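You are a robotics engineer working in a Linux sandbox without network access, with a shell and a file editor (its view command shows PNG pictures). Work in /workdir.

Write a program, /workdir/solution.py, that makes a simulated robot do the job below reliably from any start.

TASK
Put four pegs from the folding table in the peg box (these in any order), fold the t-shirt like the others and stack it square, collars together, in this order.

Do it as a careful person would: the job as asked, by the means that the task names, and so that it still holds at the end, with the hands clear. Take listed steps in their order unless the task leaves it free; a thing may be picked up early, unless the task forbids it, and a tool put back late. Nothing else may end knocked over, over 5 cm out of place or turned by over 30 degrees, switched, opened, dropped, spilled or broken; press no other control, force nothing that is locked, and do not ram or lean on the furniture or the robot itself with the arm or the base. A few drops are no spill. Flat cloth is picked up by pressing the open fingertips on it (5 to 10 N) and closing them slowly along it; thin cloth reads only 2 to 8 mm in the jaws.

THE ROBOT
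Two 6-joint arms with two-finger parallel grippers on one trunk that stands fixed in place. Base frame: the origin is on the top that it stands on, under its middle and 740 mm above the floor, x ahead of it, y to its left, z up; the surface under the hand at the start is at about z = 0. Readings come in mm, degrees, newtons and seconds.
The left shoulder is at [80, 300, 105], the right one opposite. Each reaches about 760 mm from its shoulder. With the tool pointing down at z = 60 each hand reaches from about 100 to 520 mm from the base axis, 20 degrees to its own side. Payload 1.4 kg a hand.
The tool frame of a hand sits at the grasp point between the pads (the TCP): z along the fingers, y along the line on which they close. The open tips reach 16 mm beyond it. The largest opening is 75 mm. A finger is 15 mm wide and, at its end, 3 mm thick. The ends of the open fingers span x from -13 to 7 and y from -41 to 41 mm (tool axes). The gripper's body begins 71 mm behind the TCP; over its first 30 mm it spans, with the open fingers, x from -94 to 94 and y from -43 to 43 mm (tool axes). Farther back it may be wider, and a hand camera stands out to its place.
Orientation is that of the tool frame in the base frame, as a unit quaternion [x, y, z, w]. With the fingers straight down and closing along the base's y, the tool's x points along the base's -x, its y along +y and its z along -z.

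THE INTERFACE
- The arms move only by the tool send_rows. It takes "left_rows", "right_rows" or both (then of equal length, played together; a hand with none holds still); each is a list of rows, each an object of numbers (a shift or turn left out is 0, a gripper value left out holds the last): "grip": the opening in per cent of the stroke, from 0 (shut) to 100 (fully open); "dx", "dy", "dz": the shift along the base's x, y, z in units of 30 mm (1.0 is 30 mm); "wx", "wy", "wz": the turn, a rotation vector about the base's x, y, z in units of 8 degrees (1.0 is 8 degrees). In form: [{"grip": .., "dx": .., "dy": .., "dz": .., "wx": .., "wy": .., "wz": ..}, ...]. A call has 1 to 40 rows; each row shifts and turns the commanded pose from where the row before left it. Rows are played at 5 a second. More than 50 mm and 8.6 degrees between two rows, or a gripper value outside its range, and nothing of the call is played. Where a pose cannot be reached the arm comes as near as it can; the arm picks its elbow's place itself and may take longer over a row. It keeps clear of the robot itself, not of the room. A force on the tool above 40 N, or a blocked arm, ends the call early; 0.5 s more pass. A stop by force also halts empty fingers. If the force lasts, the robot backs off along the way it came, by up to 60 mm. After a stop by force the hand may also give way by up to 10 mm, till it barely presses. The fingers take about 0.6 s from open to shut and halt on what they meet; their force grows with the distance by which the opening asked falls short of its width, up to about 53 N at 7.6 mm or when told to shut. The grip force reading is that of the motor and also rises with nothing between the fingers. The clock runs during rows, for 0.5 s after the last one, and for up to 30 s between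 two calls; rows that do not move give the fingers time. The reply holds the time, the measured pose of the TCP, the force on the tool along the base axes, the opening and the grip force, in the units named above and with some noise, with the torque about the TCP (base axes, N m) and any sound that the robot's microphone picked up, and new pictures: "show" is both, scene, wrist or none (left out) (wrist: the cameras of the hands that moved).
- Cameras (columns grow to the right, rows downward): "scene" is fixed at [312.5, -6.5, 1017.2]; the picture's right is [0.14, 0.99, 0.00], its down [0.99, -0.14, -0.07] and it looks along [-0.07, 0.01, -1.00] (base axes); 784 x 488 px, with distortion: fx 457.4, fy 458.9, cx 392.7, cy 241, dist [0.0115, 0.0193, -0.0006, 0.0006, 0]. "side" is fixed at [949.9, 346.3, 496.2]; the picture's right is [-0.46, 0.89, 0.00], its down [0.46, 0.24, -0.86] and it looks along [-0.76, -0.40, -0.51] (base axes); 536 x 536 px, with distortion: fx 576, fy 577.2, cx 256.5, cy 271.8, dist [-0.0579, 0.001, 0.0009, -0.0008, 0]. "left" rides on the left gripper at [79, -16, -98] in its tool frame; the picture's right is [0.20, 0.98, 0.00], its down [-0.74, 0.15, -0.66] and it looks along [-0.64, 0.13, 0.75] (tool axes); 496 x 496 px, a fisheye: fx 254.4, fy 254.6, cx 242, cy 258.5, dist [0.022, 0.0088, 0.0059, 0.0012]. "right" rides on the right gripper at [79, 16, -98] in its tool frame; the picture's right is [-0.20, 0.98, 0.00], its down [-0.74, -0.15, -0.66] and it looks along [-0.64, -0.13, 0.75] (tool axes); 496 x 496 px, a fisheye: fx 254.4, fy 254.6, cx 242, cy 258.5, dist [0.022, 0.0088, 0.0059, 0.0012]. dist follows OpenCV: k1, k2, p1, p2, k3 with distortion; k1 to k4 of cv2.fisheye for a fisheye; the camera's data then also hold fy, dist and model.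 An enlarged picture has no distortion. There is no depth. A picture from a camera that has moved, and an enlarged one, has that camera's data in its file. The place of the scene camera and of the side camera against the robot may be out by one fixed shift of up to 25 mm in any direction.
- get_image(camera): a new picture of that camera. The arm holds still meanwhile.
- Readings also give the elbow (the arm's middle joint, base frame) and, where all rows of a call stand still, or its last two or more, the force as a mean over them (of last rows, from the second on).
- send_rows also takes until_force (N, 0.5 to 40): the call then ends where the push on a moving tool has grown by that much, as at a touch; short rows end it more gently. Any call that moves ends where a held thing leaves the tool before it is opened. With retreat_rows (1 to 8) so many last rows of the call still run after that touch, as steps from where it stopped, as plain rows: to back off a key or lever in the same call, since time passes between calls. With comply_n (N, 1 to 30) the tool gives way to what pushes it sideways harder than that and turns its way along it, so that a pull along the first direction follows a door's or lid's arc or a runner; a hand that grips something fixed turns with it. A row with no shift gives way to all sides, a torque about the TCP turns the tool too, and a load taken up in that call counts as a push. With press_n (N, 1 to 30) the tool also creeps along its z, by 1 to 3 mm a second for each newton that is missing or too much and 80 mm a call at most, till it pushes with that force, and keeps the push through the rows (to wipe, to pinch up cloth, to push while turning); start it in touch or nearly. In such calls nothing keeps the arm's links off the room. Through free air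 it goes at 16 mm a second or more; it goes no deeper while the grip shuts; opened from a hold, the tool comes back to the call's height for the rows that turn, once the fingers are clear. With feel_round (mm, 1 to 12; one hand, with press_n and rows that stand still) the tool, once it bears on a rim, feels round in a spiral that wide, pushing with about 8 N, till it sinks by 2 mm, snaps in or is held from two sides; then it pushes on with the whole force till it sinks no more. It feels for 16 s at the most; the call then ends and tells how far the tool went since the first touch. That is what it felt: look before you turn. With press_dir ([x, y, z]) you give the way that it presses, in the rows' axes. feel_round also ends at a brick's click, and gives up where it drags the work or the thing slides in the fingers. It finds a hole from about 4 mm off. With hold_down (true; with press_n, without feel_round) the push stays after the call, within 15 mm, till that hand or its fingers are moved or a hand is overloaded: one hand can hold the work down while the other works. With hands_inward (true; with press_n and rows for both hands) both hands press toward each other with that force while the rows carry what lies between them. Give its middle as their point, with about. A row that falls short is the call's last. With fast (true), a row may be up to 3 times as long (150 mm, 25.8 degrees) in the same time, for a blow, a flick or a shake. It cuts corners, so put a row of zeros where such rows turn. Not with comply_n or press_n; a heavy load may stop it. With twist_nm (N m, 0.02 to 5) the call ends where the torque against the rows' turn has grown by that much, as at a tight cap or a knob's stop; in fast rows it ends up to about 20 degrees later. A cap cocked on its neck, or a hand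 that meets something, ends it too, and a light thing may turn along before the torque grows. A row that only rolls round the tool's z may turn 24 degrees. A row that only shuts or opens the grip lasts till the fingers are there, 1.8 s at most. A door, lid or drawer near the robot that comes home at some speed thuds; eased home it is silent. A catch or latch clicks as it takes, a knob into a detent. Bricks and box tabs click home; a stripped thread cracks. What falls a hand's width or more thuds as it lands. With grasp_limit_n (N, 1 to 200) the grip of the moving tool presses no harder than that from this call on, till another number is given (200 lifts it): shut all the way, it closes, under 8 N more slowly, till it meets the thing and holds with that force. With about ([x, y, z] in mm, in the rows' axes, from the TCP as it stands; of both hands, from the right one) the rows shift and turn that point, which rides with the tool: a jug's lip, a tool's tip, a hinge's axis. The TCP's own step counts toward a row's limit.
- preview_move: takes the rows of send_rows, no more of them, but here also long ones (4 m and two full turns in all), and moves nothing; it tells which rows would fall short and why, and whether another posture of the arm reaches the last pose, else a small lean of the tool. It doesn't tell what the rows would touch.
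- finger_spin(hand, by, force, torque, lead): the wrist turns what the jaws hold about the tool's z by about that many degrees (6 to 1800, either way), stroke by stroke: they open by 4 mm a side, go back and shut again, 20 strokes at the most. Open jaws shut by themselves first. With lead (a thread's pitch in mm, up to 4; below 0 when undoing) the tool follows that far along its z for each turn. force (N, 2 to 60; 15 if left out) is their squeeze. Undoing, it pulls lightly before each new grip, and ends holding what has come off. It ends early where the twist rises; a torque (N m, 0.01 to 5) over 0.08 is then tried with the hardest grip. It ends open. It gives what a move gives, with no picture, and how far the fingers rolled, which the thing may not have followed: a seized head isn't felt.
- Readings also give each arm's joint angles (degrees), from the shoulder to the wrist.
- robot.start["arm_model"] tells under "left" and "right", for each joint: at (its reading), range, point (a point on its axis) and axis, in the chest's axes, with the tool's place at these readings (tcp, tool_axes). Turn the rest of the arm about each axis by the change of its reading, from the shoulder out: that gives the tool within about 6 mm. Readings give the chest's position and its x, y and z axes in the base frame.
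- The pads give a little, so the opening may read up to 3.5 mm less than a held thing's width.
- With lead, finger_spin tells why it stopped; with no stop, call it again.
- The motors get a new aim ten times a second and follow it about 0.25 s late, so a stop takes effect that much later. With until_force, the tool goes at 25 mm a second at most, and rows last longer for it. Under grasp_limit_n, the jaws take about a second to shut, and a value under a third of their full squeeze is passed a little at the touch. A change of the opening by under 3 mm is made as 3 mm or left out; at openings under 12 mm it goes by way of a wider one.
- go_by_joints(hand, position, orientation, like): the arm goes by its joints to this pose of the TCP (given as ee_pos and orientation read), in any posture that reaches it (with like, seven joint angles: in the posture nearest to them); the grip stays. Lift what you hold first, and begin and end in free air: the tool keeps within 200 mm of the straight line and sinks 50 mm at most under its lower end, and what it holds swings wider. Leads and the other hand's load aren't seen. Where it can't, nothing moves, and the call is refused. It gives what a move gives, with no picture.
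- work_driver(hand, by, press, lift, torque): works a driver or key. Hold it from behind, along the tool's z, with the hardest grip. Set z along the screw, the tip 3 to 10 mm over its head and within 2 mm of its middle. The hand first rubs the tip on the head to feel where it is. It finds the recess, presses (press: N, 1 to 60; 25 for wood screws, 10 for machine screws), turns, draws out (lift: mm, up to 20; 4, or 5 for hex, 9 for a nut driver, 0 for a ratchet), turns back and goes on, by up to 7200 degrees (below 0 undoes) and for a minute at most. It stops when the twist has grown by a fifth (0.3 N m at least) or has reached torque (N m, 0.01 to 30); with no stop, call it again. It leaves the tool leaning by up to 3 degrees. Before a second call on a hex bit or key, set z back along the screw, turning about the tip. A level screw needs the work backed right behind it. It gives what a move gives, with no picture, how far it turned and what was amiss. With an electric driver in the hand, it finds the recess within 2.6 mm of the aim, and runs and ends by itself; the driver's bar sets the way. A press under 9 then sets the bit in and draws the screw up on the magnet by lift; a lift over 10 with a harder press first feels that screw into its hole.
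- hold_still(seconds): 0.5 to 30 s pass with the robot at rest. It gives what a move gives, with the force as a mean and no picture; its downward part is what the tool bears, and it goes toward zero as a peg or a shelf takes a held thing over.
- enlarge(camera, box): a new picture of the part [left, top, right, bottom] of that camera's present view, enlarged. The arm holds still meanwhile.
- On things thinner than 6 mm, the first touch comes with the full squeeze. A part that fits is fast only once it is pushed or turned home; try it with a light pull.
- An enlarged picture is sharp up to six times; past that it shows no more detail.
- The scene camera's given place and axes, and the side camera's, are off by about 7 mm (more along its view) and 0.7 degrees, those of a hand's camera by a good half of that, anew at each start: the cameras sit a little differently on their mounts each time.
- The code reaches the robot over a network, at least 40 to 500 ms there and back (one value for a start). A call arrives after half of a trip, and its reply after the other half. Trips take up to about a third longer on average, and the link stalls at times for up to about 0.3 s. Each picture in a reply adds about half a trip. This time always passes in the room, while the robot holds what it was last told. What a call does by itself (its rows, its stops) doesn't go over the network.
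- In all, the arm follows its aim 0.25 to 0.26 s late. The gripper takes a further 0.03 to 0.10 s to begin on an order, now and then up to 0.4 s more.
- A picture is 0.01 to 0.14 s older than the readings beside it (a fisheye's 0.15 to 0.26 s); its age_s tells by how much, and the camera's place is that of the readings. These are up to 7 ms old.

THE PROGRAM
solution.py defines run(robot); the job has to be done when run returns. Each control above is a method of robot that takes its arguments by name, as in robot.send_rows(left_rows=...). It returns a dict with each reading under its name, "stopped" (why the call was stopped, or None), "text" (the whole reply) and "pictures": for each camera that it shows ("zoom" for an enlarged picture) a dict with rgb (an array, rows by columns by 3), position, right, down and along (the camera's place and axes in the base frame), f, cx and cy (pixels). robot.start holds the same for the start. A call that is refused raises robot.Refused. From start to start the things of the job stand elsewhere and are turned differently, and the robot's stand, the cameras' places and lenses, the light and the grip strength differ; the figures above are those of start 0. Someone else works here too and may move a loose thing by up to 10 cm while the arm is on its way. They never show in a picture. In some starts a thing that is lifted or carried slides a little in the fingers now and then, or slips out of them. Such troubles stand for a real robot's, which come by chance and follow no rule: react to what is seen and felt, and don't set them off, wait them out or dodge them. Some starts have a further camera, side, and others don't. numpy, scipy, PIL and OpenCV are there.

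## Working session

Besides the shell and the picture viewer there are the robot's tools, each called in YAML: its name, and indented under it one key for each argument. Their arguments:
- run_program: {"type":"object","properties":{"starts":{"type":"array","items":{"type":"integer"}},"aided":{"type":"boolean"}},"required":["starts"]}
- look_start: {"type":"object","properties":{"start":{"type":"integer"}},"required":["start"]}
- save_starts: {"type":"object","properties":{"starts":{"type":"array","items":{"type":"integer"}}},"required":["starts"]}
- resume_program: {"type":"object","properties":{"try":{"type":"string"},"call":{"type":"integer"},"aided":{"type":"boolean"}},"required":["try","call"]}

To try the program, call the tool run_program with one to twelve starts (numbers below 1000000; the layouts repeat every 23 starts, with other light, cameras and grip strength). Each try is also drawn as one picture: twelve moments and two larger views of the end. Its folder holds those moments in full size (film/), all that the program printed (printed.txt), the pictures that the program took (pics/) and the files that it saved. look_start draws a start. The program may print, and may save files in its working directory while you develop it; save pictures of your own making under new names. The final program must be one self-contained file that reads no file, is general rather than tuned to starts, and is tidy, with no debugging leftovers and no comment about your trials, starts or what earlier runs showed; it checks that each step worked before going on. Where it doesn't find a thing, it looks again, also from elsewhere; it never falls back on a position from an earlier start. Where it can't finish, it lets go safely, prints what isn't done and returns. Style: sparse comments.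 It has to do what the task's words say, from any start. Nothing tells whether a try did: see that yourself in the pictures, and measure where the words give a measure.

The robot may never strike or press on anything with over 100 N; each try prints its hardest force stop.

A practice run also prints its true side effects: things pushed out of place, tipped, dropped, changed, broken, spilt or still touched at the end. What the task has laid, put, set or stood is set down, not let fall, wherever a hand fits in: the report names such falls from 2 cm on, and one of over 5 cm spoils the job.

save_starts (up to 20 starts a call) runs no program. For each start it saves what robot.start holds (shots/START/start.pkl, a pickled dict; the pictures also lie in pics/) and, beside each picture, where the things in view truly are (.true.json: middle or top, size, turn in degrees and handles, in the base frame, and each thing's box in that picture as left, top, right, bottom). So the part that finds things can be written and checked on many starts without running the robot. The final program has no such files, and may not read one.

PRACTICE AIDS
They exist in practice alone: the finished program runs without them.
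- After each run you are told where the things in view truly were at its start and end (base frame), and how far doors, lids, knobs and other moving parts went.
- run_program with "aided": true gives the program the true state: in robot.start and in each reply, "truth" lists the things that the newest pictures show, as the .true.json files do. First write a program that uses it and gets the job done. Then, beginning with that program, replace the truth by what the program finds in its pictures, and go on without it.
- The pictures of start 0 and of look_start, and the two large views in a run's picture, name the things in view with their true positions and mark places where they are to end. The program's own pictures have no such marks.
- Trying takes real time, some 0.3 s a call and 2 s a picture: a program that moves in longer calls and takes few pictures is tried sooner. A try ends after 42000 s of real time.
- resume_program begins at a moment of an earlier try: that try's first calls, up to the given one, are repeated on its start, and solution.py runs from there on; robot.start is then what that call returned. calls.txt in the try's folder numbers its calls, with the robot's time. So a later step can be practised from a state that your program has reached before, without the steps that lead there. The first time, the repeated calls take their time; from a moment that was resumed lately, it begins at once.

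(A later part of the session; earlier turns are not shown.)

```bash
cd /workdir; cat src/i_pile.py; cat src/j_stack.py; cat src/z_run.py
```

```text
def spin(deg):
    return np.exp(1j * np.radians(deg))


def level(z):
    """Complex numbers as points of the table."""
    return np.stack([np.real(z), np.imag(z)], -1)


def fingertip(arm, p, yaw, lean):
    """The waypoint that has the shut fingertips skim the table at p; a far-reaching arm is soft and has to bear down."""
    w = waypoint(p, 0, yaw, lean)
    w[:3] = at(p - 14 * attitude(w)[:2, 2], np.interp(arm.span(p), (300, 480, 660), (4, 0, -15)) + tip_drop(w, 0))
    return w


class Pile:
    """The pile of folded shirts, which a fingertip pushes into reach of both hands and back. Its frame heads for the fold."""

    def __init__(self, bench):
        self.bench, self.rig = bench, bench.rig
        centre, collar, self.length, self.width = bench.pile
        self.home = self.rest = self.frame = Frame(centre, wrap(collar + 180))
        self.top, self.bias = PILE_TOP, np.zeros(3)
        self.note_cloth(np.zeros(GRID.shape[:2], bool))
        self.sides, self.slants, self.turns, self.lengths, backs, asides = np.array(list(self.strokes())).T
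        self.contacts = spin(self.sides) * (1j * asides - backs) - 9 * (self.sides % 180 > 0)

    def strokes(self):
        """Pushes on a side that move the pile along an arc: the slanted force's lever sets the bend."""
        for side, slant, bend, length in itertools.product((0, 90, 180, 270), (0, -9, 9), (0, -0.15, 0.15, -0.3, 0.3), (25, 55, 95, 145)):
            back = (self.width if side % 180 else self.length) / 2 - 1
            aside = -(math.radians(bend) * 72 ** 2 + back * way(slant)[1]) / way(slant)[0]
            if abs(aside) < 62 and abs(bend) * length < 30:
                yield side, slant, bend * length, length, back, aside

    def note_cloth(self, mask):
        self.cloth, self.free = mask, depth_in(self.bench.table & ~mask)
        self.space = depth_in((self.bench.table | np.roll(self.bench.table, 22, 0)) & ~mask)

    def mask(self, view):
        table = self.bench.table
        if self.top > PILE_TOP:
            return shirt_mask(view, table, PILE_TOP + 4)
        mask = pile_mask(view, table)[0]
        if mask.sum() * CELL ** 2 > 1.15 * self.length * self.width:
            mask = largest(mask & view.backed_by(table, PILE_TOP))
        return mask

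    def locate(self, before=None):
        """Measures where the pile lies, given where it is expected and where it was."""
        loaded, known = self.top > PILE_TOP, [self.frame, before or self.frame]
        spots = [known[0].origin, known[1].origin, self.home.origin]
        view = self.bench.look()
        for radius in (150, 200, 170, 220, 170, 220, 0):
            mask = self.mask(view) if view else None
            if view and mask.sum() > 6000 and (grown(mask, 6) & ~view.plan(PILE_TOP)[1]).sum() < 60:
                centre, yaw, length, width = measure_packet(mask)
                note('pile at', centre, yaw, length, width, self.frame)  # dev
                if dist((length, width), (self.length, self.width)) < (60 if loaded else 18):
                    guess = min(known, key=lambda frame: dist(frame.origin, centre)).head
                    head = guess + wrap(yaw - guess, 90 if loaded else 180) - self.bias[2]
                    self.frame = Frame(Frame(centre, head)(-self.bias[:2]), head)
                    self.bench.pile = self.frame.origin, head + 180, self.length, self.width
                    return
            if radius:
                spots = [GRID[mask].mean(0)] + spots if view and mask.sum() > 2500 else spots
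                view = self.rig.peek(spots[0], radius)
                spots = spots[1:] + spots[:1]
        raise Failed('the pile was lost from sight')

    def showing(self, view, cover):
        """How far the pile reaches beyond its supposed place, if it shows past the fold of the shirt that covers it."""
        bright, _, blue, _ = tints(view, PILE_TOP)
        stations = np.arange(-150.0, 150.0)

        def profile(image, middle=0, half=40):
            band = np.dstack(np.meshgrid(stations + self.length / 2, np.linspace(middle - half, middle + half, 11)))
            return np.median(sample(image.astype(np.float32), self.frame(band)), 0)

        beyond = stations > stations[profile(cover) > 0.5].max(initial=-150)
        beside = max(0, *(np.median(profile(bright - blue, side * 135, 15)[beyond][:14]) for side in (1, -1)))
        yellow = profile(bright - blue)[beyond] - beside
        peak = yellow[:14].argmax()
        ended = yellow[peak:] < yellow[peak] / 2
        return stations[beyond][peak + ended.argmax()] if yellow[peak] > 0.2 and ended.any() else None

    def follow(self, cover):
        """Notes how far the pile has been drawn along by the shirt laid on it."""
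        ahead, view = self.frame(self.length / 2 + 30, 0), self.bench.look()
        if not view.plan(PILE_TOP)[1][filled(rectangle(ahead, self.frame.head, 80, 240))].all():
            view = self.rig.peek(ahead, 140) or view
        shift = self.showing(view, cover)
        note('showing', shift)  # dev
        if shift is not None:
            self.frame = Frame(self.frame(shift, 0), self.frame.head)
            self.bench.pile = self.frame.origin, self.frame.head + 180, self.length, self.width

    def load(self):
        """Notes how the outline has changed with the shirt on top."""
        frame, self.top = self.frame, PILE_TOP + 22
        self.note_cloth(np.zeros_like(self.cloth))
        self.locate()
        self.frame, self.bias = frame, np.r_[frame.of(self.frame.origin), self.frame.head - frame.head]

    def room(self, centre, head):
        """How far the pile stays off the table's edge and the cloth, at poses with complex centres."""
        ring = along(rectangle(np.zeros(2), 0, self.length, self.width)[[0, 1, 2, 3, 0]], 55) @ (1, 1j)
        return sample(self.space, level(centre[..., None] + spin(head)[..., None] * ring)).min(-1)

    def pushed(self, centre, head, share=1.0):
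        """The poses to which a share of each stroke leads."""
        turns = share * self.turns
        return centre + share * self.lengths * spin(head + self.sides + self.slants + turns / 2), head + turns

    def strain(self, centre, head):
        """How far each stroke's contact lies beyond what each arm reaches with ease."""
        tip, ahead = centre + spin(head) * self.contacts, spin(head + self.sides)
        reaches = (735, 720, 690, 660, 620, 580, 470, 380) if self.top == PILE_TOP else (735, 715, 680, 635, 570, 490, 420, 360)
        strains = []
        for arm in self.rig.arms.values():
            out = tip - complex(*arm.base)
            reach = np.interp(np.abs(np.angle(ahead / out, deg=True)), (60, 75, 90, 105, 120, 135, 150, 180), reaches)
            strains.append(np.max([np.abs(out) - reach, 200 - np.abs(out), 230 - np.abs(tip), -5 * (62 + arm.side * np.angle(out, deg=True)),
                                   2 * (70 - arm.off_fence(level(tip - 60 * ahead)))], 0))
        return np.array(strains)

    def plan(self, excesses):
        """The strokes that begin the best series of pushes to a pose where no excess is left, the best first."""
        centre, head, spent = np.array([[complex(*self.frame.origin)]]), np.array([[self.frame.head]]), np.zeros((1, 1))
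        first = np.arange(len(self.sides))[None]
        ratings = np.full(first.size, np.inf)

        def lack(*pose):
            return 1.5 * np.maximum(np.array(excesses(*pose)) + 14, 0).sum(0)

        idle = lack(centre, head).item()
        for _ in range(6):
            end = self.pushed(centre, head)
            strain = np.maximum(self.strain(centre, head), self.strain(*end)).min(0)
            landing = sample(self.free, level(centre + spin(head) * (self.contacts - 36 * spin(self.sides))))
            spent = spent + 10 + 0.02 * self.lengths + 0.08 * (np.abs(self.turns) + np.abs(self.slants)) + np.interp(strain, (-30, 0, 30, 300), (0, 4, 60, 9000))
            spent = spent + 3 * np.maximum(10 - np.minimum(self.room(*end), self.room(*self.pushed(centre, head, 0.5))), 0) + np.maximum(15 - landing, 0)
            spent = spent + 0.0015 * self.lengths ** 2 * (end[0].real > 640)
            total = (spent + lack(*end)).ravel()
            first = np.broadcast_to(first, spent.shape).ravel()
            np.minimum.at(ratings, first, total)
            order = np.argsort(total)[:6000]
            cells = np.c_[level(end[0].ravel()[order]) // 22, end[1].ravel()[order] // 9]
            kept = order[np.sort(np.unique(cells, axis=0, return_index=True)[1])[:150]]
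            centre, head, spent, first = (values.ravel()[kept, None] for values in (*end, spent, first))
        note('plan', np.sort(ratings)[:3])  # dev
        return [stroke for stroke in np.argsort(ratings)[:25] if ratings[stroke] < idle + 8]

    def clearance(self, hand, w, frame):
        """How far the gripper stays off the table, the cloth on it and the pile."""
        points = self.rig.arms[hand].shell(raised(w, tip_drop(w, 0)))
        beside = (np.abs(frame.of(points[:, :2])) - (self.length / 2 - 6, self.width / 2 - 6)).max(1)
        return min((points[:, 2] - 2 - 20 * sample(self.cloth, points)).min(), np.maximum(beside, points[:, 2] - self.top - 3).min())

    def pushers(self, hand, contacts, frames):
        """(cost, hand, path) of the ways to lead the fingertips through contacts, which head the way of the push."""
        arm = self.rig.arms[hand]
        for ahead, roll in itertools.product((8, 22, 35), range(-120, 121, 30)):
            path = []
            for contact in contacts:
                az = arm.radial(contact.origin)
                ways = (fingertip(arm, contact.origin, az + roll, ahead * contact.axes[0] + extra * way(az)) for extra in sorted(range(-30, 70, 5), key=abs))
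                path += itertools.islice((w for w in ways if arm.margin(w) > 3.5), 1)
            room = min(self.clearance(hand, *pair) for pair in zip(path, frames)) if len(path) == len(contacts) else -99
            if room > -2:
                lean = max(math.hypot(*w[4:]) for w in path)
                yield 0.5 * lean + 14 * (ahead < 20) - 3 * min(room, 10) + 0.02 * abs(roll) + 3 * max(0, 8 - arm.room(arm.sweep(path))), hand, path

    def land(self, hand, w):
        """Brings the fingertips down to the table, where they meet only the bottom shirt; returns whether they got there."""
        rig = self.rig
        rig.move({hand: [raised(w, 50), w]}, speed=[170, 80], rest=1)
        for _ in range(3):
            height = rig.pos(hand)[2] - tip_drop(w, 0)
            note('floor', height)  # dev
            if height < 6:
                break
            rig.move({hand: rig.here(hand, rig.aim[hand][2] - min(height - 2, 8))}, speed=40, rest=1)
        return height < 10

    def push(self, stroke):
        """Makes a stroke with a fingertip on the bottom shirt; returns whether an arm can."""
        rig, start = self.rig, (complex(*self.frame.origin), self.frame.head)
        shares, gaps = np.array([(0, 0, 0.33, 0.67, 1, 1), (36, 10, 0, 0, 0, 20)])
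        slips = 0.012 * self.slants[stroke] * self.lengths[stroke] * shares
        frames = [Frame(level(centres[stroke]), heads[stroke]) for centres, heads in (self.pushed(*start, share) for share in shares)]
        contacts = [Frame(f(level(self.contacts[stroke] + offset * spin(self.sides[stroke]))), f.head + self.sides[stroke])
                    for f, offset in zip(frames, 1j * slips - gaps)]
        able = [hand for hand, strain in zip(HANDS, self.strain(*start)[:, stroke]) if strain < 40]
        for _, hand, path in sorted((o for h in able for o in self.pushers(h, contacts, frames)), key=lambda o: o[0])[:6:2]:
            if rig.can_follow({hand: [raised(path[0], 110)] + path}):
                note('push', hand, self.sides[stroke], self.slants[stroke], self.turns[stroke], self.lengths[stroke], self.frame, frames[-1], path[1], path[-2])  # dev
                rig.park([OTHER[hand]])
                rig.travel({hand: raised(path[0], 110)}, opening=0)
                if self.land(hand, path[0]) and (
                        rig.move({hand: path[1:-1]}, speed=[70, 100, 100, 100], rest=1)
                        or rig.move({hand: [rig.here(hand, rig.pos(hand)[2] + 5), raised(path[-2], path[-2][2] + 7)]}, speed=70, rest=1)):
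                    self.frame = frames[-1]
                note('pushed', rig.pos(hand) - rig.aim[hand][:3], rig.pos(hand)[2] - tip_drop(path[-2], 0))  # dev
                back = rig.here(hand, shift=path[-1][:2] - path[-2][:2])
                rig.move({hand: [raised(back, back[2] + 15), raised(back, 150)]}, speed=[100, 230])
                return True
        return False

    def slide(self, excesses):
        """Pushes the pile till none of the excesses of its pose is above zero. Returns the largest that is left."""
        for pushes in itertools.count():
            before = self.frame
            left = np.max(excesses(np.array([complex(*before.origin)]), np.array([before.head])))
            note('left', left)  # dev
            if left < 2.5 * max(0, pushes - 3) or pushes == 12 or not any(map(self.push, self.plan(excesses))):
                return left
            self.locate(before)

    def slide_to(self, goal):
        return self.slide(lambda centre, head: [np.abs(centre - complex(*goal.origin)) - 20, 2 * (np.abs(head - goal.head) - 11)])

    def lies_at(self, goal):
        return dist(self.frame.origin, goal.origin) < 40 and abs(self.frame.head - goal.head) < 22

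    def go_home(self):
        if self.frame is not self.home:
            self.locate()
            self.slide_to(self.home)
        if not self.lies_at(self.home):
            raise Failed('the pile is not back in its place')

    def out_of_line(self, packet, centre, head):
        """By how much a pose of the pile keeps both hands from drawing a packet, given by its frame, straight onto it."""
        bearing = np.angle(centre - complex(*packet.origin), deg=True)
        excesses = [17 - self.room(centre, head), 4 * (np.abs(bearing - packet.head) - 11), 4 * (np.abs(bearing - head) - 11)]
        folds = [centre + spin(head) * complex(self.length / 2 - 15, 70 * SIDE[hand]) - complex(*arm.base) for hand, arm in self.rig.arms.items()]
        return excesses + [np.abs(fold) - 620 for fold in folds]


class Stacker(Folder):
    """Brings the folded shirt onto the pile."""

    def __init__(self, bench):
        super().__init__(bench)
        self.pile = Pile(bench)

    def clear_space(self):
        """Pushes the pile aside where it leaves too little room to spread the shirt."""
        pile = self.pile
        pile.locate()
        pile.home = pile.rest = pile.frame
        options = []
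        for shift in (0, 50, 75, 100, 125):
            centre = pile.home.origin + (0, math.copysign(shift, pile.home.origin[1]))
            if shift == 0 or pile.room(np.array(complex(*centre)), np.array(pile.home.head)) > 12:
                options.append((self.choose_frame((centre, *self.bench.pile[1:]))[0] + 120 * (shift > 0) + shift, shift, centre))
        _, shift, centre = min(options)
        if shift:
            pile.rest = Frame(centre, pile.home.head)
            pile.note_cloth(grown(self.see(20.0), 4))
            pile.slide_to(pile.rest)
            pile.rest = pile.frame
        self.frame = self.laid = self.choose_frame(self.bench.pile)[1]

    def set_down(self, hand):
        """With the pile in the working space, the shirt is left as a heap next to the trunk."""
        if self.pile.lies_at(self.pile.rest):
            return super().set_down(hand)
        here = self.rig.aim[hand]
        self.rig.move({hand: [raised(here, max(here[2], 130)), self.over(hand, (here[:2] + self.frame(100, 0)) / 2, 450),
                              self.over(hand, self.frame(100, 0), 520), self.over(hand, self.frame(100, 0), 70)]}, 260)
        self.let_go([hand])

    def station(self, hand, w, source, frame, z):
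        """The waypoint that has a hand's fingertips, which pinched at w, at a height when the packet has moved from source to frame."""
        arm = self.rig.arms[hand]
        fit = arm.within(raised(moved(w, (source.origin, source.head), (frame.origin, frame.head)), z + 8))
        return arm.within(raised(fit - np.r_[10 * attitude(fit)[:2, 2], 0, 0, 0, 0], z + tip_drop(fit, 4)))

    def transfer(self, mask, packet, base):
        """Draws the packet by its fold up a ramp, so that it hardly drags on the pile, and lays it down about its collar end."""
        pile, long = self.pile, np.clip(packet.size[0], 212, 240)
        source = Frame(packet.frame(packet.size[0] / 2, 0), packet.frame.head)
        goal = Frame(pile.frame(long / 2 + 9, 0), pile.frame.head)
        start, aside = goal.of(source.origin)
        ramp = [(radius * way(slope) + (-long, PILE_TOP + 8)) for radius, slope in (
            (43, 120), (100, 58), (long - 38, 42), (long - 32, 26), (long - 20, 12), (long, 0.5))]
        ramp = [(start - 0.2 * base, base + 38)] + [point for point in ramp[:2] if point[0] > start] + ramp[2:]
        shares = np.r_[np.interp([s for s, _ in ramp[:-4]], (start, max(ramp[-4][0] - 25, start + 1)), (1, 0)), 0, 0, 0, 0]
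        stations = [(Frame(goal(s, share * aside), goal.head + share * (source.head - goal.head)), z) for (s, z), share in zip(ramp, shares)]

        def creep(w):
            return 14 * closing_way(w, -source.axes[0])

        def course(hand, w):
            held = w + np.r_[creep(w) + 15 * attitude(w)[:2, 2], 0, 0, 0, 0]
            return [self.station(hand, held, source, *station) for station in stations]

        paths = self.choose(self.end_pinches(mask, packet.frame, 0, 16, 60, base), course)
        if paths is None:
            self.miss('the pile is out of reach')
        self.pinch(paths, {h: creep(path[1]) for h, path in paths.items()})
        self.carry({h: path[2:] for h, path in paths.items()}, [130] + [180] * (len(stations) - 2) + [130], rest=1)
        note('laid', {h: self.rig.pos(h) - p[-1][:3] for h, p in paths.items()})  # dev
        self.let_go(paths, dict.fromkeys(paths, 9 * goal.axes[0]))

    def misfit(self, packet):
        """How far the packet's edges lie from the pile's, at the worst corner."""
        corners = self.pile.frame.of(rectangle(packet.frame.origin, packet.frame.head, *packet.size))
        return np.abs(corners - rectangle(np.zeros(2), 0, self.pile.length, self.pile.width)).max()

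    def see_stacked(self):
        """The shirt's mask and rectangle on the pile, whose place is corrected where it shows beyond the fold."""
        mask = self.see(PILE_TOP + 6)
        packet = Packet(mask, self.pile.frame.head)
        self.pile.follow(mask)
        note('on pile', self.pile.frame, self.pile.frame.of(packet.frame.origin), packet.frame.head - self.pile.frame.head, self.untidiness(packet), self.misfit(packet))  # dev
        record(self, 'on pile', self.pile.frame.origin)  # dev
        return mask, packet

    def lay_on_pile(self, head):
        pile = self.pile

        def fetch():
            mask = self.see(8.0)
            self.transfer(mask, Packet(mask, head), 0.0)

        self.insist(fetch)
        for attempt in range(3):
            mask, packet = self.see_stacked()
            short = pile.length / 2 - pile.frame.of(packet.frame(packet.size[0] / 2, 0))[0]
            if attempt == 2 or short + max(packet.size[0] - pile.length, 0) / 2 < 19:
                break
            with contextlib.suppress(Missed):
                self.transfer(mask, packet, PILE_TOP)
        self.expect(max(self.untidiness(packet), self.misfit(packet) - 20) - 6, 'the t-shirt does not lie square on the pile')
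        pile.load()

    def make_room(self):
        """Takes a spoilt shirt off the pile and pushes the pile away, so that the shirt can be spread again."""
        pile = self.pile
        for _ in range(4):
            mask = self.see(20.0)
            lying_on = grown(mask, -14) & filled(rectangle(pile.frame.origin, pile.frame.head, pile.length, pile.width))
            if lying_on.sum() < 20:
                break
            spot = min(GRID[lying_on], key=lambda p: dist(p, pile.frame.origin))
            for hand in sorted(HANDS, key=lambda h: self.rig.arms[h].span(spot)):
                paths = self.choose({hand: self.pinches(hand, spot, pile.frame.head, 0.1)})
                if paths:
                    with contextlib.suppress(Spoilt):
                        self.pinch(paths)
                        self.set_down(hand)
                    break
        pile.note_cloth(grown(mask, 4))
        pile.locate()
        pile.slide_to(pile.rest)
        pile.rest = pile.frame

    def stack(self):
        pile = self.pile
        self.clear_space()
        for _ in range(7):
            try:
                mask, head = self.fold()
                pile.note_cloth(grown(mask, 4))
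                pile.locate()
                if pile.slide(functools.partial(pile.out_of_line, Packet(mask, head).frame)) > 50:
                    raise Failed('the pile could not be brought within reach')
                return self.lay_on_pile(head)
            except (Spoilt, *MISREADINGS):
                note('SPOILT', repr(__import__('sys').exc_info()[1]))  # dev
                if not pile.lies_at(pile.rest):
                    self.make_room()
        raise Failed('the t-shirt could not be folded and stacked neatly')

    def inspect(self):
        _, packet = self.see_stacked()
        if max(self.untidiness(packet), self.misfit(packet) - 20) > 8:
            raise Failed('the t-shirt does not lie square on the pile')


def run(robot):
    rig = Rig(robot)
    bench = Bench(rig)
    undone = []

    def attempt(step, what):
        try:
            step()
            return True
        except (Failed, robot.Refused, *MISREADINGS) as trouble:
            note('FAILED', what, __import__('traceback').format_exc()[-700:])  # dev
            undone.append(f'{what} ({trouble})')
            with contextlib.suppress(robot.Refused):
                rig.put_down()
            return False

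    if (attempt(bench.survey, 'pegs and t-shirt') and attempt(bench.stow_pegs, 'pegs and t-shirt')
            and attempt(bench.clear_box, 't-shirt')):
        stacker = Stacker(bench)
        stacked = attempt(stacker.stack, 't-shirt')
        if attempt(stacker.pile.go_home, 'putting the pile back') and stacked:
            attempt(stacker.inspect, 't-shirt')
    attempt(bench.restore_box, 'putting the box back')
    attempt(rig.park, 'moving the hands clear')
    print('Not done: ' + '; '.join(undone) if undone else 'Done.')
```

```bash
cd /workdir; cat src/c_view.py src/d_things.py
```

```text
CELL = 2.0
ORIGIN = np.array([-80.0, -660.0])
GRID = np.stack(np.meshgrid(np.arange(ORIGIN[0], 900, CELL), np.arange(ORIGIN[1], 660, CELL), indexing='ij'), -1)


def place_of(cells):
    return ORIGIN + CELL * np.asarray(cells, float)


def cell_of(points):
    return (np.asarray(points, float)[..., :2] - ORIGIN) / CELL


def disc(radius):
    return cv2.getStructuringElement(cv2.MORPH_ELLIPSE, (2 * int(round(radius / CELL)) + 1,) * 2)


def grown(mask, radius):
    change = cv2.dilate if radius > 0 else cv2.erode
    return change(mask.astype(np.uint8), disc(abs(radius))) > 0


def filled(polygon):
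    mask = np.zeros(GRID.shape[:2], np.uint8)
    return cv2.fillPoly(mask, [np.round(cell_of(polygon)[:, ::-1] * 16).astype(np.int32)], 1, shift=4) > 0


def rectangle(centre, yaw, length, width):
    return centre + np.array([[1, 1], [-1, 1], [-1, -1], [1, -1]]) * (length / 2, width / 2) @ [way(yaw), way(yaw + 90)]


def largest(mask, weight=None):
    labels, count = ndimage.label(mask)
    if count == 0:
        return mask
    return labels == 1 + np.argmax(ndimage.sum(mask if weight is None else weight, labels, range(1, count + 1)))


def sample(image, points):
    return ndimage.map_coordinates(image.astype(np.float32), np.moveaxis(cell_of(points), -1, 0), order=1)


def on_table(place, rays):
    return place[:2] - rays[:, :2] * place[2] / rays[:, 2:]


class View:
    """A picture with its camera's pose."""

    def __init__(self, picture, place=None, axes=None, clear=None):
        self.picture = picture
        self.place = np.array(picture['position'], float) if place is None else place
        self.axes = np.stack([picture['right'], picture['down'], picture['along']], 1) if axes is None else axes
        self.clear = np.ones(picture['rgb'].shape[:2], np.uint8) if clear is None else clear

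    def moved(self, change):
        return View(self.picture, self.place + change[:3], rotation(change[3:]) @ self.axes, self.clear)

    def on_arm(self, arm, p, R):
        """The view as it truly lies when the tool reads as (p, R)."""
        q, S = arm.true_pose(p, R)
        place = q + S @ (R.T @ (self.place - p) + arm.errors[9:12])
        return View(self.picture, place, S @ rotation(arm.errors[12:15]) @ R.T @ self.axes, self.clear)

    def hide_gripper(self, p, R, opening):
        cam = self.picture
        v, u = np.indices(self.clear.shape)
        a, b = (u - cam['cx']) / cam['f'], (v - cam['cy']) / cam['f']
        r = np.hypot(a, b) + 1e-6
        angle = r / (1 + cam.get('dist', [0])[0] * r * r)
        rays = np.stack([a / r * np.sin(angle), b / r * np.sin(angle), np.cos(angle)], -1) @ (R.T @ self.axes).T
        eye = R.T @ (self.place - p)
        hidden = r > 1.1
        for x in (14, -16):
            hit = eye + rays * ((x - eye[0]) / np.minimum(rays[..., :1], -1e-3))
            side, z = np.abs(hit[..., 1]) - opening / 2, hit[..., 2]
            hidden |= (z < 24) & (side > -7) & (side < 16 - 0.45 * z) | (z < -45)
        self.clear = (~hidden).astype(np.uint8)

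    def pixels(self, points):
        cam = self.picture
        x, y, z = np.moveaxis((points - self.place) @ self.axes, -1, 0)
        k = cam.get('dist')
        if cam.get('model') == 'fisheye':
            r = np.hypot(x, y) + 1e-9
            t = np.arctan2(r, z)
            gain = t * np.polyval([*k[::-1], 1], t * t) / r
            a, b = x * gain, y * gain
        else:
            a, b = x / np.maximum(z, 1), y / np.maximum(z, 1)
            if k is not None:
                r2 = np.minimum(a * a + b * b, 2)
                gain = np.polyval([k[4], k[1], k[0], 1], r2)
                a, b = (a * gain + 2 * k[2] * a * b + k[3] * (r2 + 2 * a * a),
                        b * gain + 2 * k[3] * a * b + k[2] * (r2 + 2 * b * b))
        return np.stack([cam['f'] * a + cam['cx'], cam.get('fy', cam['f']) * b + cam['cy']], -1)

    def plan(self, z=0.0):
        """The picture laid onto the level z, and where it shows something."""
        uv = self.pixels(np.dstack([GRID, np.full(GRID.shape[:2], z)])).astype(np.float32)
        rgb = cv2.remap(self.picture['rgb'].astype(np.float32), uv, None, cv2.INTER_LINEAR, borderMode=cv2.BORDER_REPLICATE)
        seen = cv2.remap(self.clear, uv, None, cv2.INTER_NEAREST) > 0
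        return rgb + 4, seen & (self.slant() < 2.6)

    def backed_by(self, table, z):
        """Where, on the level z, the table lies behind and not the floor."""
        return sample(table, self.place[:2] + (GRID - self.place[:2]) / (1 - z / self.place[2])) > 0.5

    def slant(self):
        return np.hypot(*np.moveaxis(GRID - self.place[:2], -1, 0)) / self.place[2]

    def grain(self, slant=9.0):
        """The fine pattern of the bare table top."""
        rgb, seen = self.plan()
        r, g, b = cv2.split(cv2.GaussianBlur(rgb, (0, 0), 1))
        bright, red, blue = (cv2.GaussianBlur(tint, (0, 0), 1.5) for tint in tints(self, 0.0)[:3])
        bare = (g < 2.6 * b) | (yellowness(bright, red, blue) < 0.15) & (np.abs(red) < 0.15)
        wood = grown(seen & bare & (r > 1.1 * g) & (r < 2.3 * g) & (g > 1.03 * b) & (self.slant() < slant), -6)
        level = np.log(rgb.sum(2) + 10)
        fine = cv2.GaussianBlur(level, (0, 0), 0.9) - cv2.GaussianBlur(level, (0, 0), 3)
        scale = 3 * np.median(np.abs(fine[wood])) if wood.any() else 1.0
        return (np.tanh(fine / scale) * wood).astype(np.float32), wood


def slopes(image):
    both = cv2.GaussianBlur(np.dstack([cv2.Sobel(image, -1, 1, 0), cv2.Sobel(image, -1, 0, 1)]), (0, 0), 0.8)
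    return (both / (both.std((0, 1)) + 1e-6)).astype(np.float32)


def rough_match(view, reference, known):
    """The shift, rise and turn of a wrist view that best lays its grain on the reference."""
    grain, wood = view.grain(1.0)
    if (wood & known).sum() < 2000:
        return None
    middle, half, search = np.argwhere(wood & known).mean(0), 75, 36
    target = slopes(cv2.getRectSubPix(reference, (2 * (half + search),) * 2, tuple(middle[::-1])))
    tries = []
    for yaw, scale in itertools.product(np.arange(-7.5, 8, 1.5), np.arange(0.88, 1.13, 0.03)):
        warp = cv2.getRotationMatrix2D(tuple(middle[::-1]), yaw, scale)
        warp[:, 2] += half - 0.5 - middle[::-1]
        score = cv2.matchTemplate(target, slopes(cv2.warpAffine(grain, warp, (2 * half,) * 2)), cv2.TM_CCORR)
        tries.append((score.max(), yaw, scale, *np.unravel_index(score.argmax(), score.shape)))
    _, yaw, scale, i, j = max(tries)
    place = at(place_of(middle + (i - search, j - search)), 0) + scale * rot_z(yaw) @ (view.place - at(place_of(middle), 0))
    return np.r_[place - view.place, 0, 0, yaw]


def patch_matches(view, reference, known, search, slant):
    """Rays of the view, the table points they match, weights across the grain, and the patches tried."""
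    grain, wood = view.grain(slant)
    n, edge = 16, 16 + search
    share = cv2.blur((wood & known).astype(np.float32), (2 * n, 2 * n))
    cells = edge + 12 * np.argwhere(share[edge:-edge:12, edge:-edge:12] > 0.7)
    found = []
    for r, c in cells:
        score = cv2.matchTemplate(reference[r - edge:r + edge, c - edge:c + edge], grain[r - n:r + n, c - n:c + n],
                                  cv2.TM_CCOEFF_NORMED).astype(float)
        i, j = np.unravel_index(score.argmax(), score.shape)
        if score[i, j] < 0.45 or not 0 < min(i, j) <= max(i, j) < 2 * search:
            continue
        s = score[i - 1:i + 2, j - 1:j + 2]
        mixed = (s[0, 2] + s[2, 0] - s[0, 0] - s[2, 2]) / 4
        curve = np.array([[2 * s[1, 1] - s[0, 1] - s[2, 1], mixed], [mixed, 2 * s[1, 1] - s[1, 0] - s[1, 2]]])
        if np.linalg.det(curve) > 1e-6:
            step = np.linalg.solve(curve, [s[2, 1] - s[0, 1], s[1, 2] - s[1, 0]]) / 2
            if np.abs(step).max() < 1.5:
                found.append((at(place_of((r, c)), 0), place_of((r + i - search, c + j - search) + step),
                              np.linalg.cholesky(curve / np.trace(curve)).T))
    if len(found) < 10:
        return None
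    points, targets, weights = map(np.array, zip(*found))
    return (points - view.place) @ view.axes, targets, weights, len(cells)


def mismatch(view, rays, targets, weights):
    return np.einsum('nij,nj->ni', weights, on_table(view.place, rays @ view.axes.T) - targets).ravel()


def fine_match(view, reference, known, change):
    """From a first guess, the change of a wrist view's pose that lays its grain on the reference, and the matches; else None."""
    for search, slant, spread in ((5, 0.8, 2.0), (5, 1.1, 1.5), (4, 1.4, 1.0), (3, 1.6, 0.5)):
        found = None if change is None else patch_matches(view.moved(change), reference, known, search, slant)
        if found is None:
            return None
        change = optimize.least_squares(lambda x: np.r_[mismatch(view.moved(x), *found[:3]), x[:3] / 60, x[3:] / 8],
                                        change, loss='cauchy', f_scale=spread).x
    close = np.abs(mismatch(view.moved(change), *found[:3])).reshape(-1, 2).max(1) < 0.8
    return (change, [part[close] for part in found[:3]]) if close.sum() > max(25, 0.55 * found[3]) else None


def match_grain(view, reference, known):
    return fine_match(view, reference, known, rough_match(view, reference, known))


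def anchored(view, reference, known):
    """A wrist view with its pose corrected by the grain, where enough of that shows."""
    match = fine_match(view, reference, known, np.zeros(6)) or match_grain(view, reference, known)
    return view.moved(match[0]) if match and len(match[1][0]) > 40 else view


def adjust(scene, shots, arms, homes):
    """Fits the arms' errors to (hand, reading, view, matches) shots; returns the misfit left and the scene camera's error."""
    spread = np.r_[[15.0] * 3, [0.6] * 3, np.tile([1.5] * 6 + [0.5] * 3 + [2.5] * 3 + [0.3] * 3 + [25] * 3, 2)]
    usual = np.zeros(42)
    usual[[12, 30]] = 0.8

    def errors(x):
        arms['left'].errors, arms['right'].errors = x[6:24], x[24:]
        true_scene = scene.moved(x[:6])
        for hand, reading, view, (rays, targets, weights) in shots:
            sights = (np.c_[targets, np.zeros(len(targets))] - scene.place) @ scene.axes @ true_scene.axes.T
            yield mismatch(view.on_arm(arms[hand], *reading), rays, on_table(true_scene.place, sights), weights)

    def residuals(x):
        parts = [6 * np.arcsinh(error / 2) / math.sqrt(len(error)) for error in errors(x)]
        parts += [(arms[hand].true_pose(p, R)[0] - p) / 2 for hand, (p, R) in homes.items()]
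        return np.concatenate(parts + [(x - usual) / spread])

    best = optimize.least_squares(residuals, usual, x_scale=spread, max_nfev=30).x
    return sum(np.mean(error ** 2) for error in errors(best)) / max(len(shots), 1), best[:6]


def calibrate(scene, shots, arms, homes):
    """Adjusts the arms, leaving out a shot that is at odds with the others; returns the scene camera's error."""
    if adjust(scene, shots, arms, homes)[0] > 0.5:
        shots = min((shots[:i] + shots[i + 1:] for i in range(len(shots))), key=lambda some: adjust(scene, some, arms, homes)[0])
    return adjust(scene, shots, arms, homes)[1]


TABLE = (704.0, 1004.0)
BOX = (140.0, 100.0, 40.0)
PILE_TOP = 42.0


def tints(view, z, table=None):
    """Brightness, redness and blueness against the table's wood, and where they are known."""
    rgb, seen = view.plan(z)
    if table is not None:
        seen &= table
    r, g, b = cv2.split(np.log(rgb))
    shades = np.stack([g, r - g, b - g])
    wood = seen & (r > g + 0.1) & (g > b) & (np.abs(GRID - (330, 0)) < 330).all(-1)
    level = np.median(shades[:, wood], 1) if wood.sum() > 200 else (4.7, 0.35, -0.4)
    return (*(shades - np.reshape(level, (3, 1, 1))), seen)


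def yellowness(bright, red, blue):
    return 0.2 * np.clip(bright, -1, 0.6) - red - 0.4 * np.maximum(blue, -1)


def find_table(views):
    """The table top as [[x0, y0], [x1, y1]]: where wood ends along its edges, with the robot standing on it."""
    wood, seen = np.zeros((2, *GRID.shape[:2]), bool)
    for view in views:
        _, red, blue, shown = tints(view, 0.0)
        red, blue = (cv2.GaussianBlur(c, (0, 0), 1.5) for c in (red, blue))
        shown &= ~seen & (view.slant() < 1.6)
        wood |= shown & np.where(blue < -0.3, (red > 0.02) & (red < 0.3), (np.abs(red + 0.25 * blue) < 0.07) & (blue < 0.4))
        seen |= shown
    pad, band = 200, 20
    sums = cv2.integral(np.pad(np.where(seen, wood - 0.5, 0), pad))

    def total(low, high):
        return sums[high[0], high[1]] - sums[low[0], high[1]] - sums[high[0], low[1]] + sums[low[0], low[1]]

    fits = []
    for size in np.array([TABLE, TABLE[::-1]]):
        corners = np.stack(np.meshgrid(np.arange(-200, -30, CELL), np.arange(340 - size[1], -339, CELL)), -1).reshape(-1, 2)
        low, high = (pad + np.round(cell_of(c)).astype(int).T for c in (corners, corners + size))
        scores = 2 * total(low, high) - total(low + band, high - band) - total(low - band, high + band)
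        fits.append((scores.max(), corners[scores.argmax()] + [(0, 0), size]))
    return max(fits, key=lambda fit: fit[0])[1]


def find_box(view, table, guess=None):
    """Centre and yaw of the green box, from its outline."""
    _, red, _, seen = tints(view, BOX[2] / 2, grown(table, 30))
    rgb = view.plan(BOX[2] / 2)[0]
    green = seen & (red < -0.3) & (rgb[..., 1] > 1.14 * rgb[..., 2]) & (rgb[..., 1] > 0.97 * rgb[..., 0])
    green = grown(grown(green, -2), 2)
    green &= largest(grown(green, 16), green)
    if green.sum() < 700:
        return None
    cells = np.argwhere(green)
    hull = cv2.convexHull(place_of(cells).astype(np.float32))[:, 0]
    gain = np.where(filled(hull), 1.0, -1.0 * seen).astype(np.float32)
    rows = np.cumsum(gain, 1)

    def loss(x):
        corners = rectangle(x[:2], x[2], *BOX[:2]) - view.place[:2]
        scales = (view.place[2] - BOX[2] / 2) / (view.place[2] - np.array([0, BOX[2]]))
        outline = cv2.convexHull((view.place[:2] + np.vstack([corners * s for s in scales])).astype(np.float32), clockwise=True)[:, 0]
        ring = np.linspace(outline, np.roll(outline, -1, 0), 41).transpose(1, 0, 2)
        return float((sample(rows, (ring[:, 1:] + ring[:, :-1]) / 2 - (0, CELL / 2)) * np.diff(ring[..., 0])).sum()) * -1

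    centre, _, yaw = cv2.minAreaRect(hull)
    starts = [np.r_[centre, yaw + turn] for turn in (0, 45, 90, 135)] + ([np.r_[guess[0], guess[1]]] if guess else [])
    fits = [optimize.minimize(loss, x, method='Nelder-Mead', options=dict(
        initial_simplex=np.vstack([x, x + 10 * np.eye(3)]), xatol=0.3, fatol=5)) for x in starts]
    best = min(fits, key=lambda fit: fit.fun).x
    return best[:2], best[2] if guess is None else guess[1] + wrap(best[2] - guess[1], 180)


def find_pegs(view, table):
    """(centre, yaw) of the pale bars of a peg's size."""
    bright, red, blue, seen = tints(view, 13.0, table)
    smooth = cv2.GaussianBlur(bright, (0, 0), 0.7)
    ground = cv2.medianBlur(np.clip(128 + 80 * smooth, 0, 255).astype(np.uint8), 31)
    contrast = np.where(seen & (np.abs(red + 0.05) < 0.3) & (blue < 0.75), smooth - (ground - 128.0) / 80, 0)
    labels, _ = ndimage.label(grown(grown(contrast > 0.14, 4), -4))
    bare = (np.abs(red - 0.02) < 0.18) & (np.abs(blue + 0.2) < 0.8) & (np.abs(bright + 0.2) < 0.9)
    pegs = []
    for index, window in enumerate(ndimage.find_objects(labels), 1):
        blob = labels[window] == index
        if not 80 < blob.sum() < 900:
            continue
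        peak = np.percentile(contrast[window][blob], 85)
        points = GRID[window][blob & (contrast[window] > 0.5 * peak)]
        if peak < 0.22 or len(points) < 50 or np.median(red[window][blob]) < -0.24:
            continue
        axis = np.linalg.eigh(np.cov(points.T))[1][:, 1]
        frame = np.array([axis, (-axis[1], axis[0])])
        low, high = np.percentile(points @ frame.T, (0.5, 99.5), axis=0)
        centre = (low + high) / 2 @ frame
        ring = filled(rectangle(centre, heading(axis), 130, 70)) & ~filled(rectangle(centre, heading(axis), 100, 40)) & seen
        if 62 < (high - low)[0] < 98 and 7 < (high - low)[1] < 26 and bare[ring].sum() > 0.45 * ring.sum():
            pegs.append((centre, heading(axis)))
    return pegs


def measure_packet(mask):
    """Centre, yaw, length and width of a folded shirt's outline."""
    points = GRID[mask]
    _, (a, b), yaw = cv2.minAreaRect(points.astype(np.float32))
    yaw += 0 if a > b else 90
    for _ in range(3):
        along, across = points @ way(yaw), points @ way(yaw + 90)
        stations = along.min() + np.ptp(along) * np.linspace(0.2, 0.8, 9)
        middles = [(c.max() + c.min()) / 2 for c in (across[np.abs(along - s) < 7] for s in stations)]
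        yaw += math.degrees(np.polyfit(stations, middles, 1)[0])
    frame = np.array([way(yaw), way(yaw + 90)])
    low, high = np.percentile(points @ frame.T, (0.03, 99.97), axis=0)
    return (low + high) / 2 @ frame, yaw, *(high - low + CELL)


def pile_mask(view, table):
    bright, red, blue, seen = tints(view, PILE_TOP - 8)
    rgb = view.plan(PILE_TOP - 8)[0]
    r, g, b = cv2.split(rgb)
    warm = seen & (g > 1.15 * b) & ((r > 1.03 * g) & (red > -0.36) | (r > 250))
    yellow = np.where(warm, yellowness(bright, red, blue), 0).astype(np.float32)
    broad = cv2.GaussianBlur(yellow * table, (0, 0), 14)
    mask = (cv2.GaussianBlur(yellow, (0, 0), 0.8) > max(0.1, 0.5 * broad.max())) & grown(table, 40)
    core = np.maximum(broad - 0.6 * broad.max(), 0)
    shades = cv2.GaussianBlur(np.dstack([red, np.maximum(blue, -0.8), bright]), (0, 0), 0.8)
    for refine in (True, True, False):
        mask = largest(grown(grown(ndimage.binary_fill_holes(grown(grown(mask, 4), -4)), -6), 6), core)
        if not refine or mask.sum() < 1500:
            break
        hull = filled(cv2.convexHull(GRID[mask].astype(np.float32))[:, 0])
        inside, outside = shades[grown(hull, -6) & warm], shades[grown(hull, 50) & ~grown(hull, 20) & warm & table]
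        if min(len(inside), len(outside)) > 200:
            levels = np.median(inside, 0), np.median(outside, 0)
            axis = np.linalg.solve(np.cov(inside.T) + np.cov(outside.T) + np.diag([1e-4, 1e-3, 0.03]), levels[0] - levels[1])
            mask = warm & grown(hull, 35) & ((shades - sum(levels) / 2) @ axis > 0)
    return mask, bright, seen


def find_pile(view, table):
    """Centre, heading of the collar end, length and width of the pile's top shirt; None if it is cut off."""
    mask, bright, seen = pile_mask(view, table)
    if mask.sum() < 5000 or (grown(mask, 6) & ~seen).sum() > 60:
        return None
    centre, yaw, length, width = measure_packet(mask)
    notch = filled(cv2.convexHull(GRID[mask].astype(np.float32))[:, 0]) & ~mask
    relief = np.abs(cv2.GaussianBlur(bright, (0, 0), 1.5) - cv2.GaussianBlur(bright, (0, 0), 5)) * grown(mask, -22)
    ends = [filled(rectangle(centre + s * way(yaw) * (length / 2 - 45), yaw, 90, 110)) for s in (1, -1)]
    votes = sum((cue[ends[0]].sum() - cue[ends[1]].sum()) / (cue[ends[0] | ends[1]].sum() + floor) for cue, floor in ((notch, 60), (relief, 1)))
    return centre, yaw + (0 if votes > 0 else 180), length, width
```

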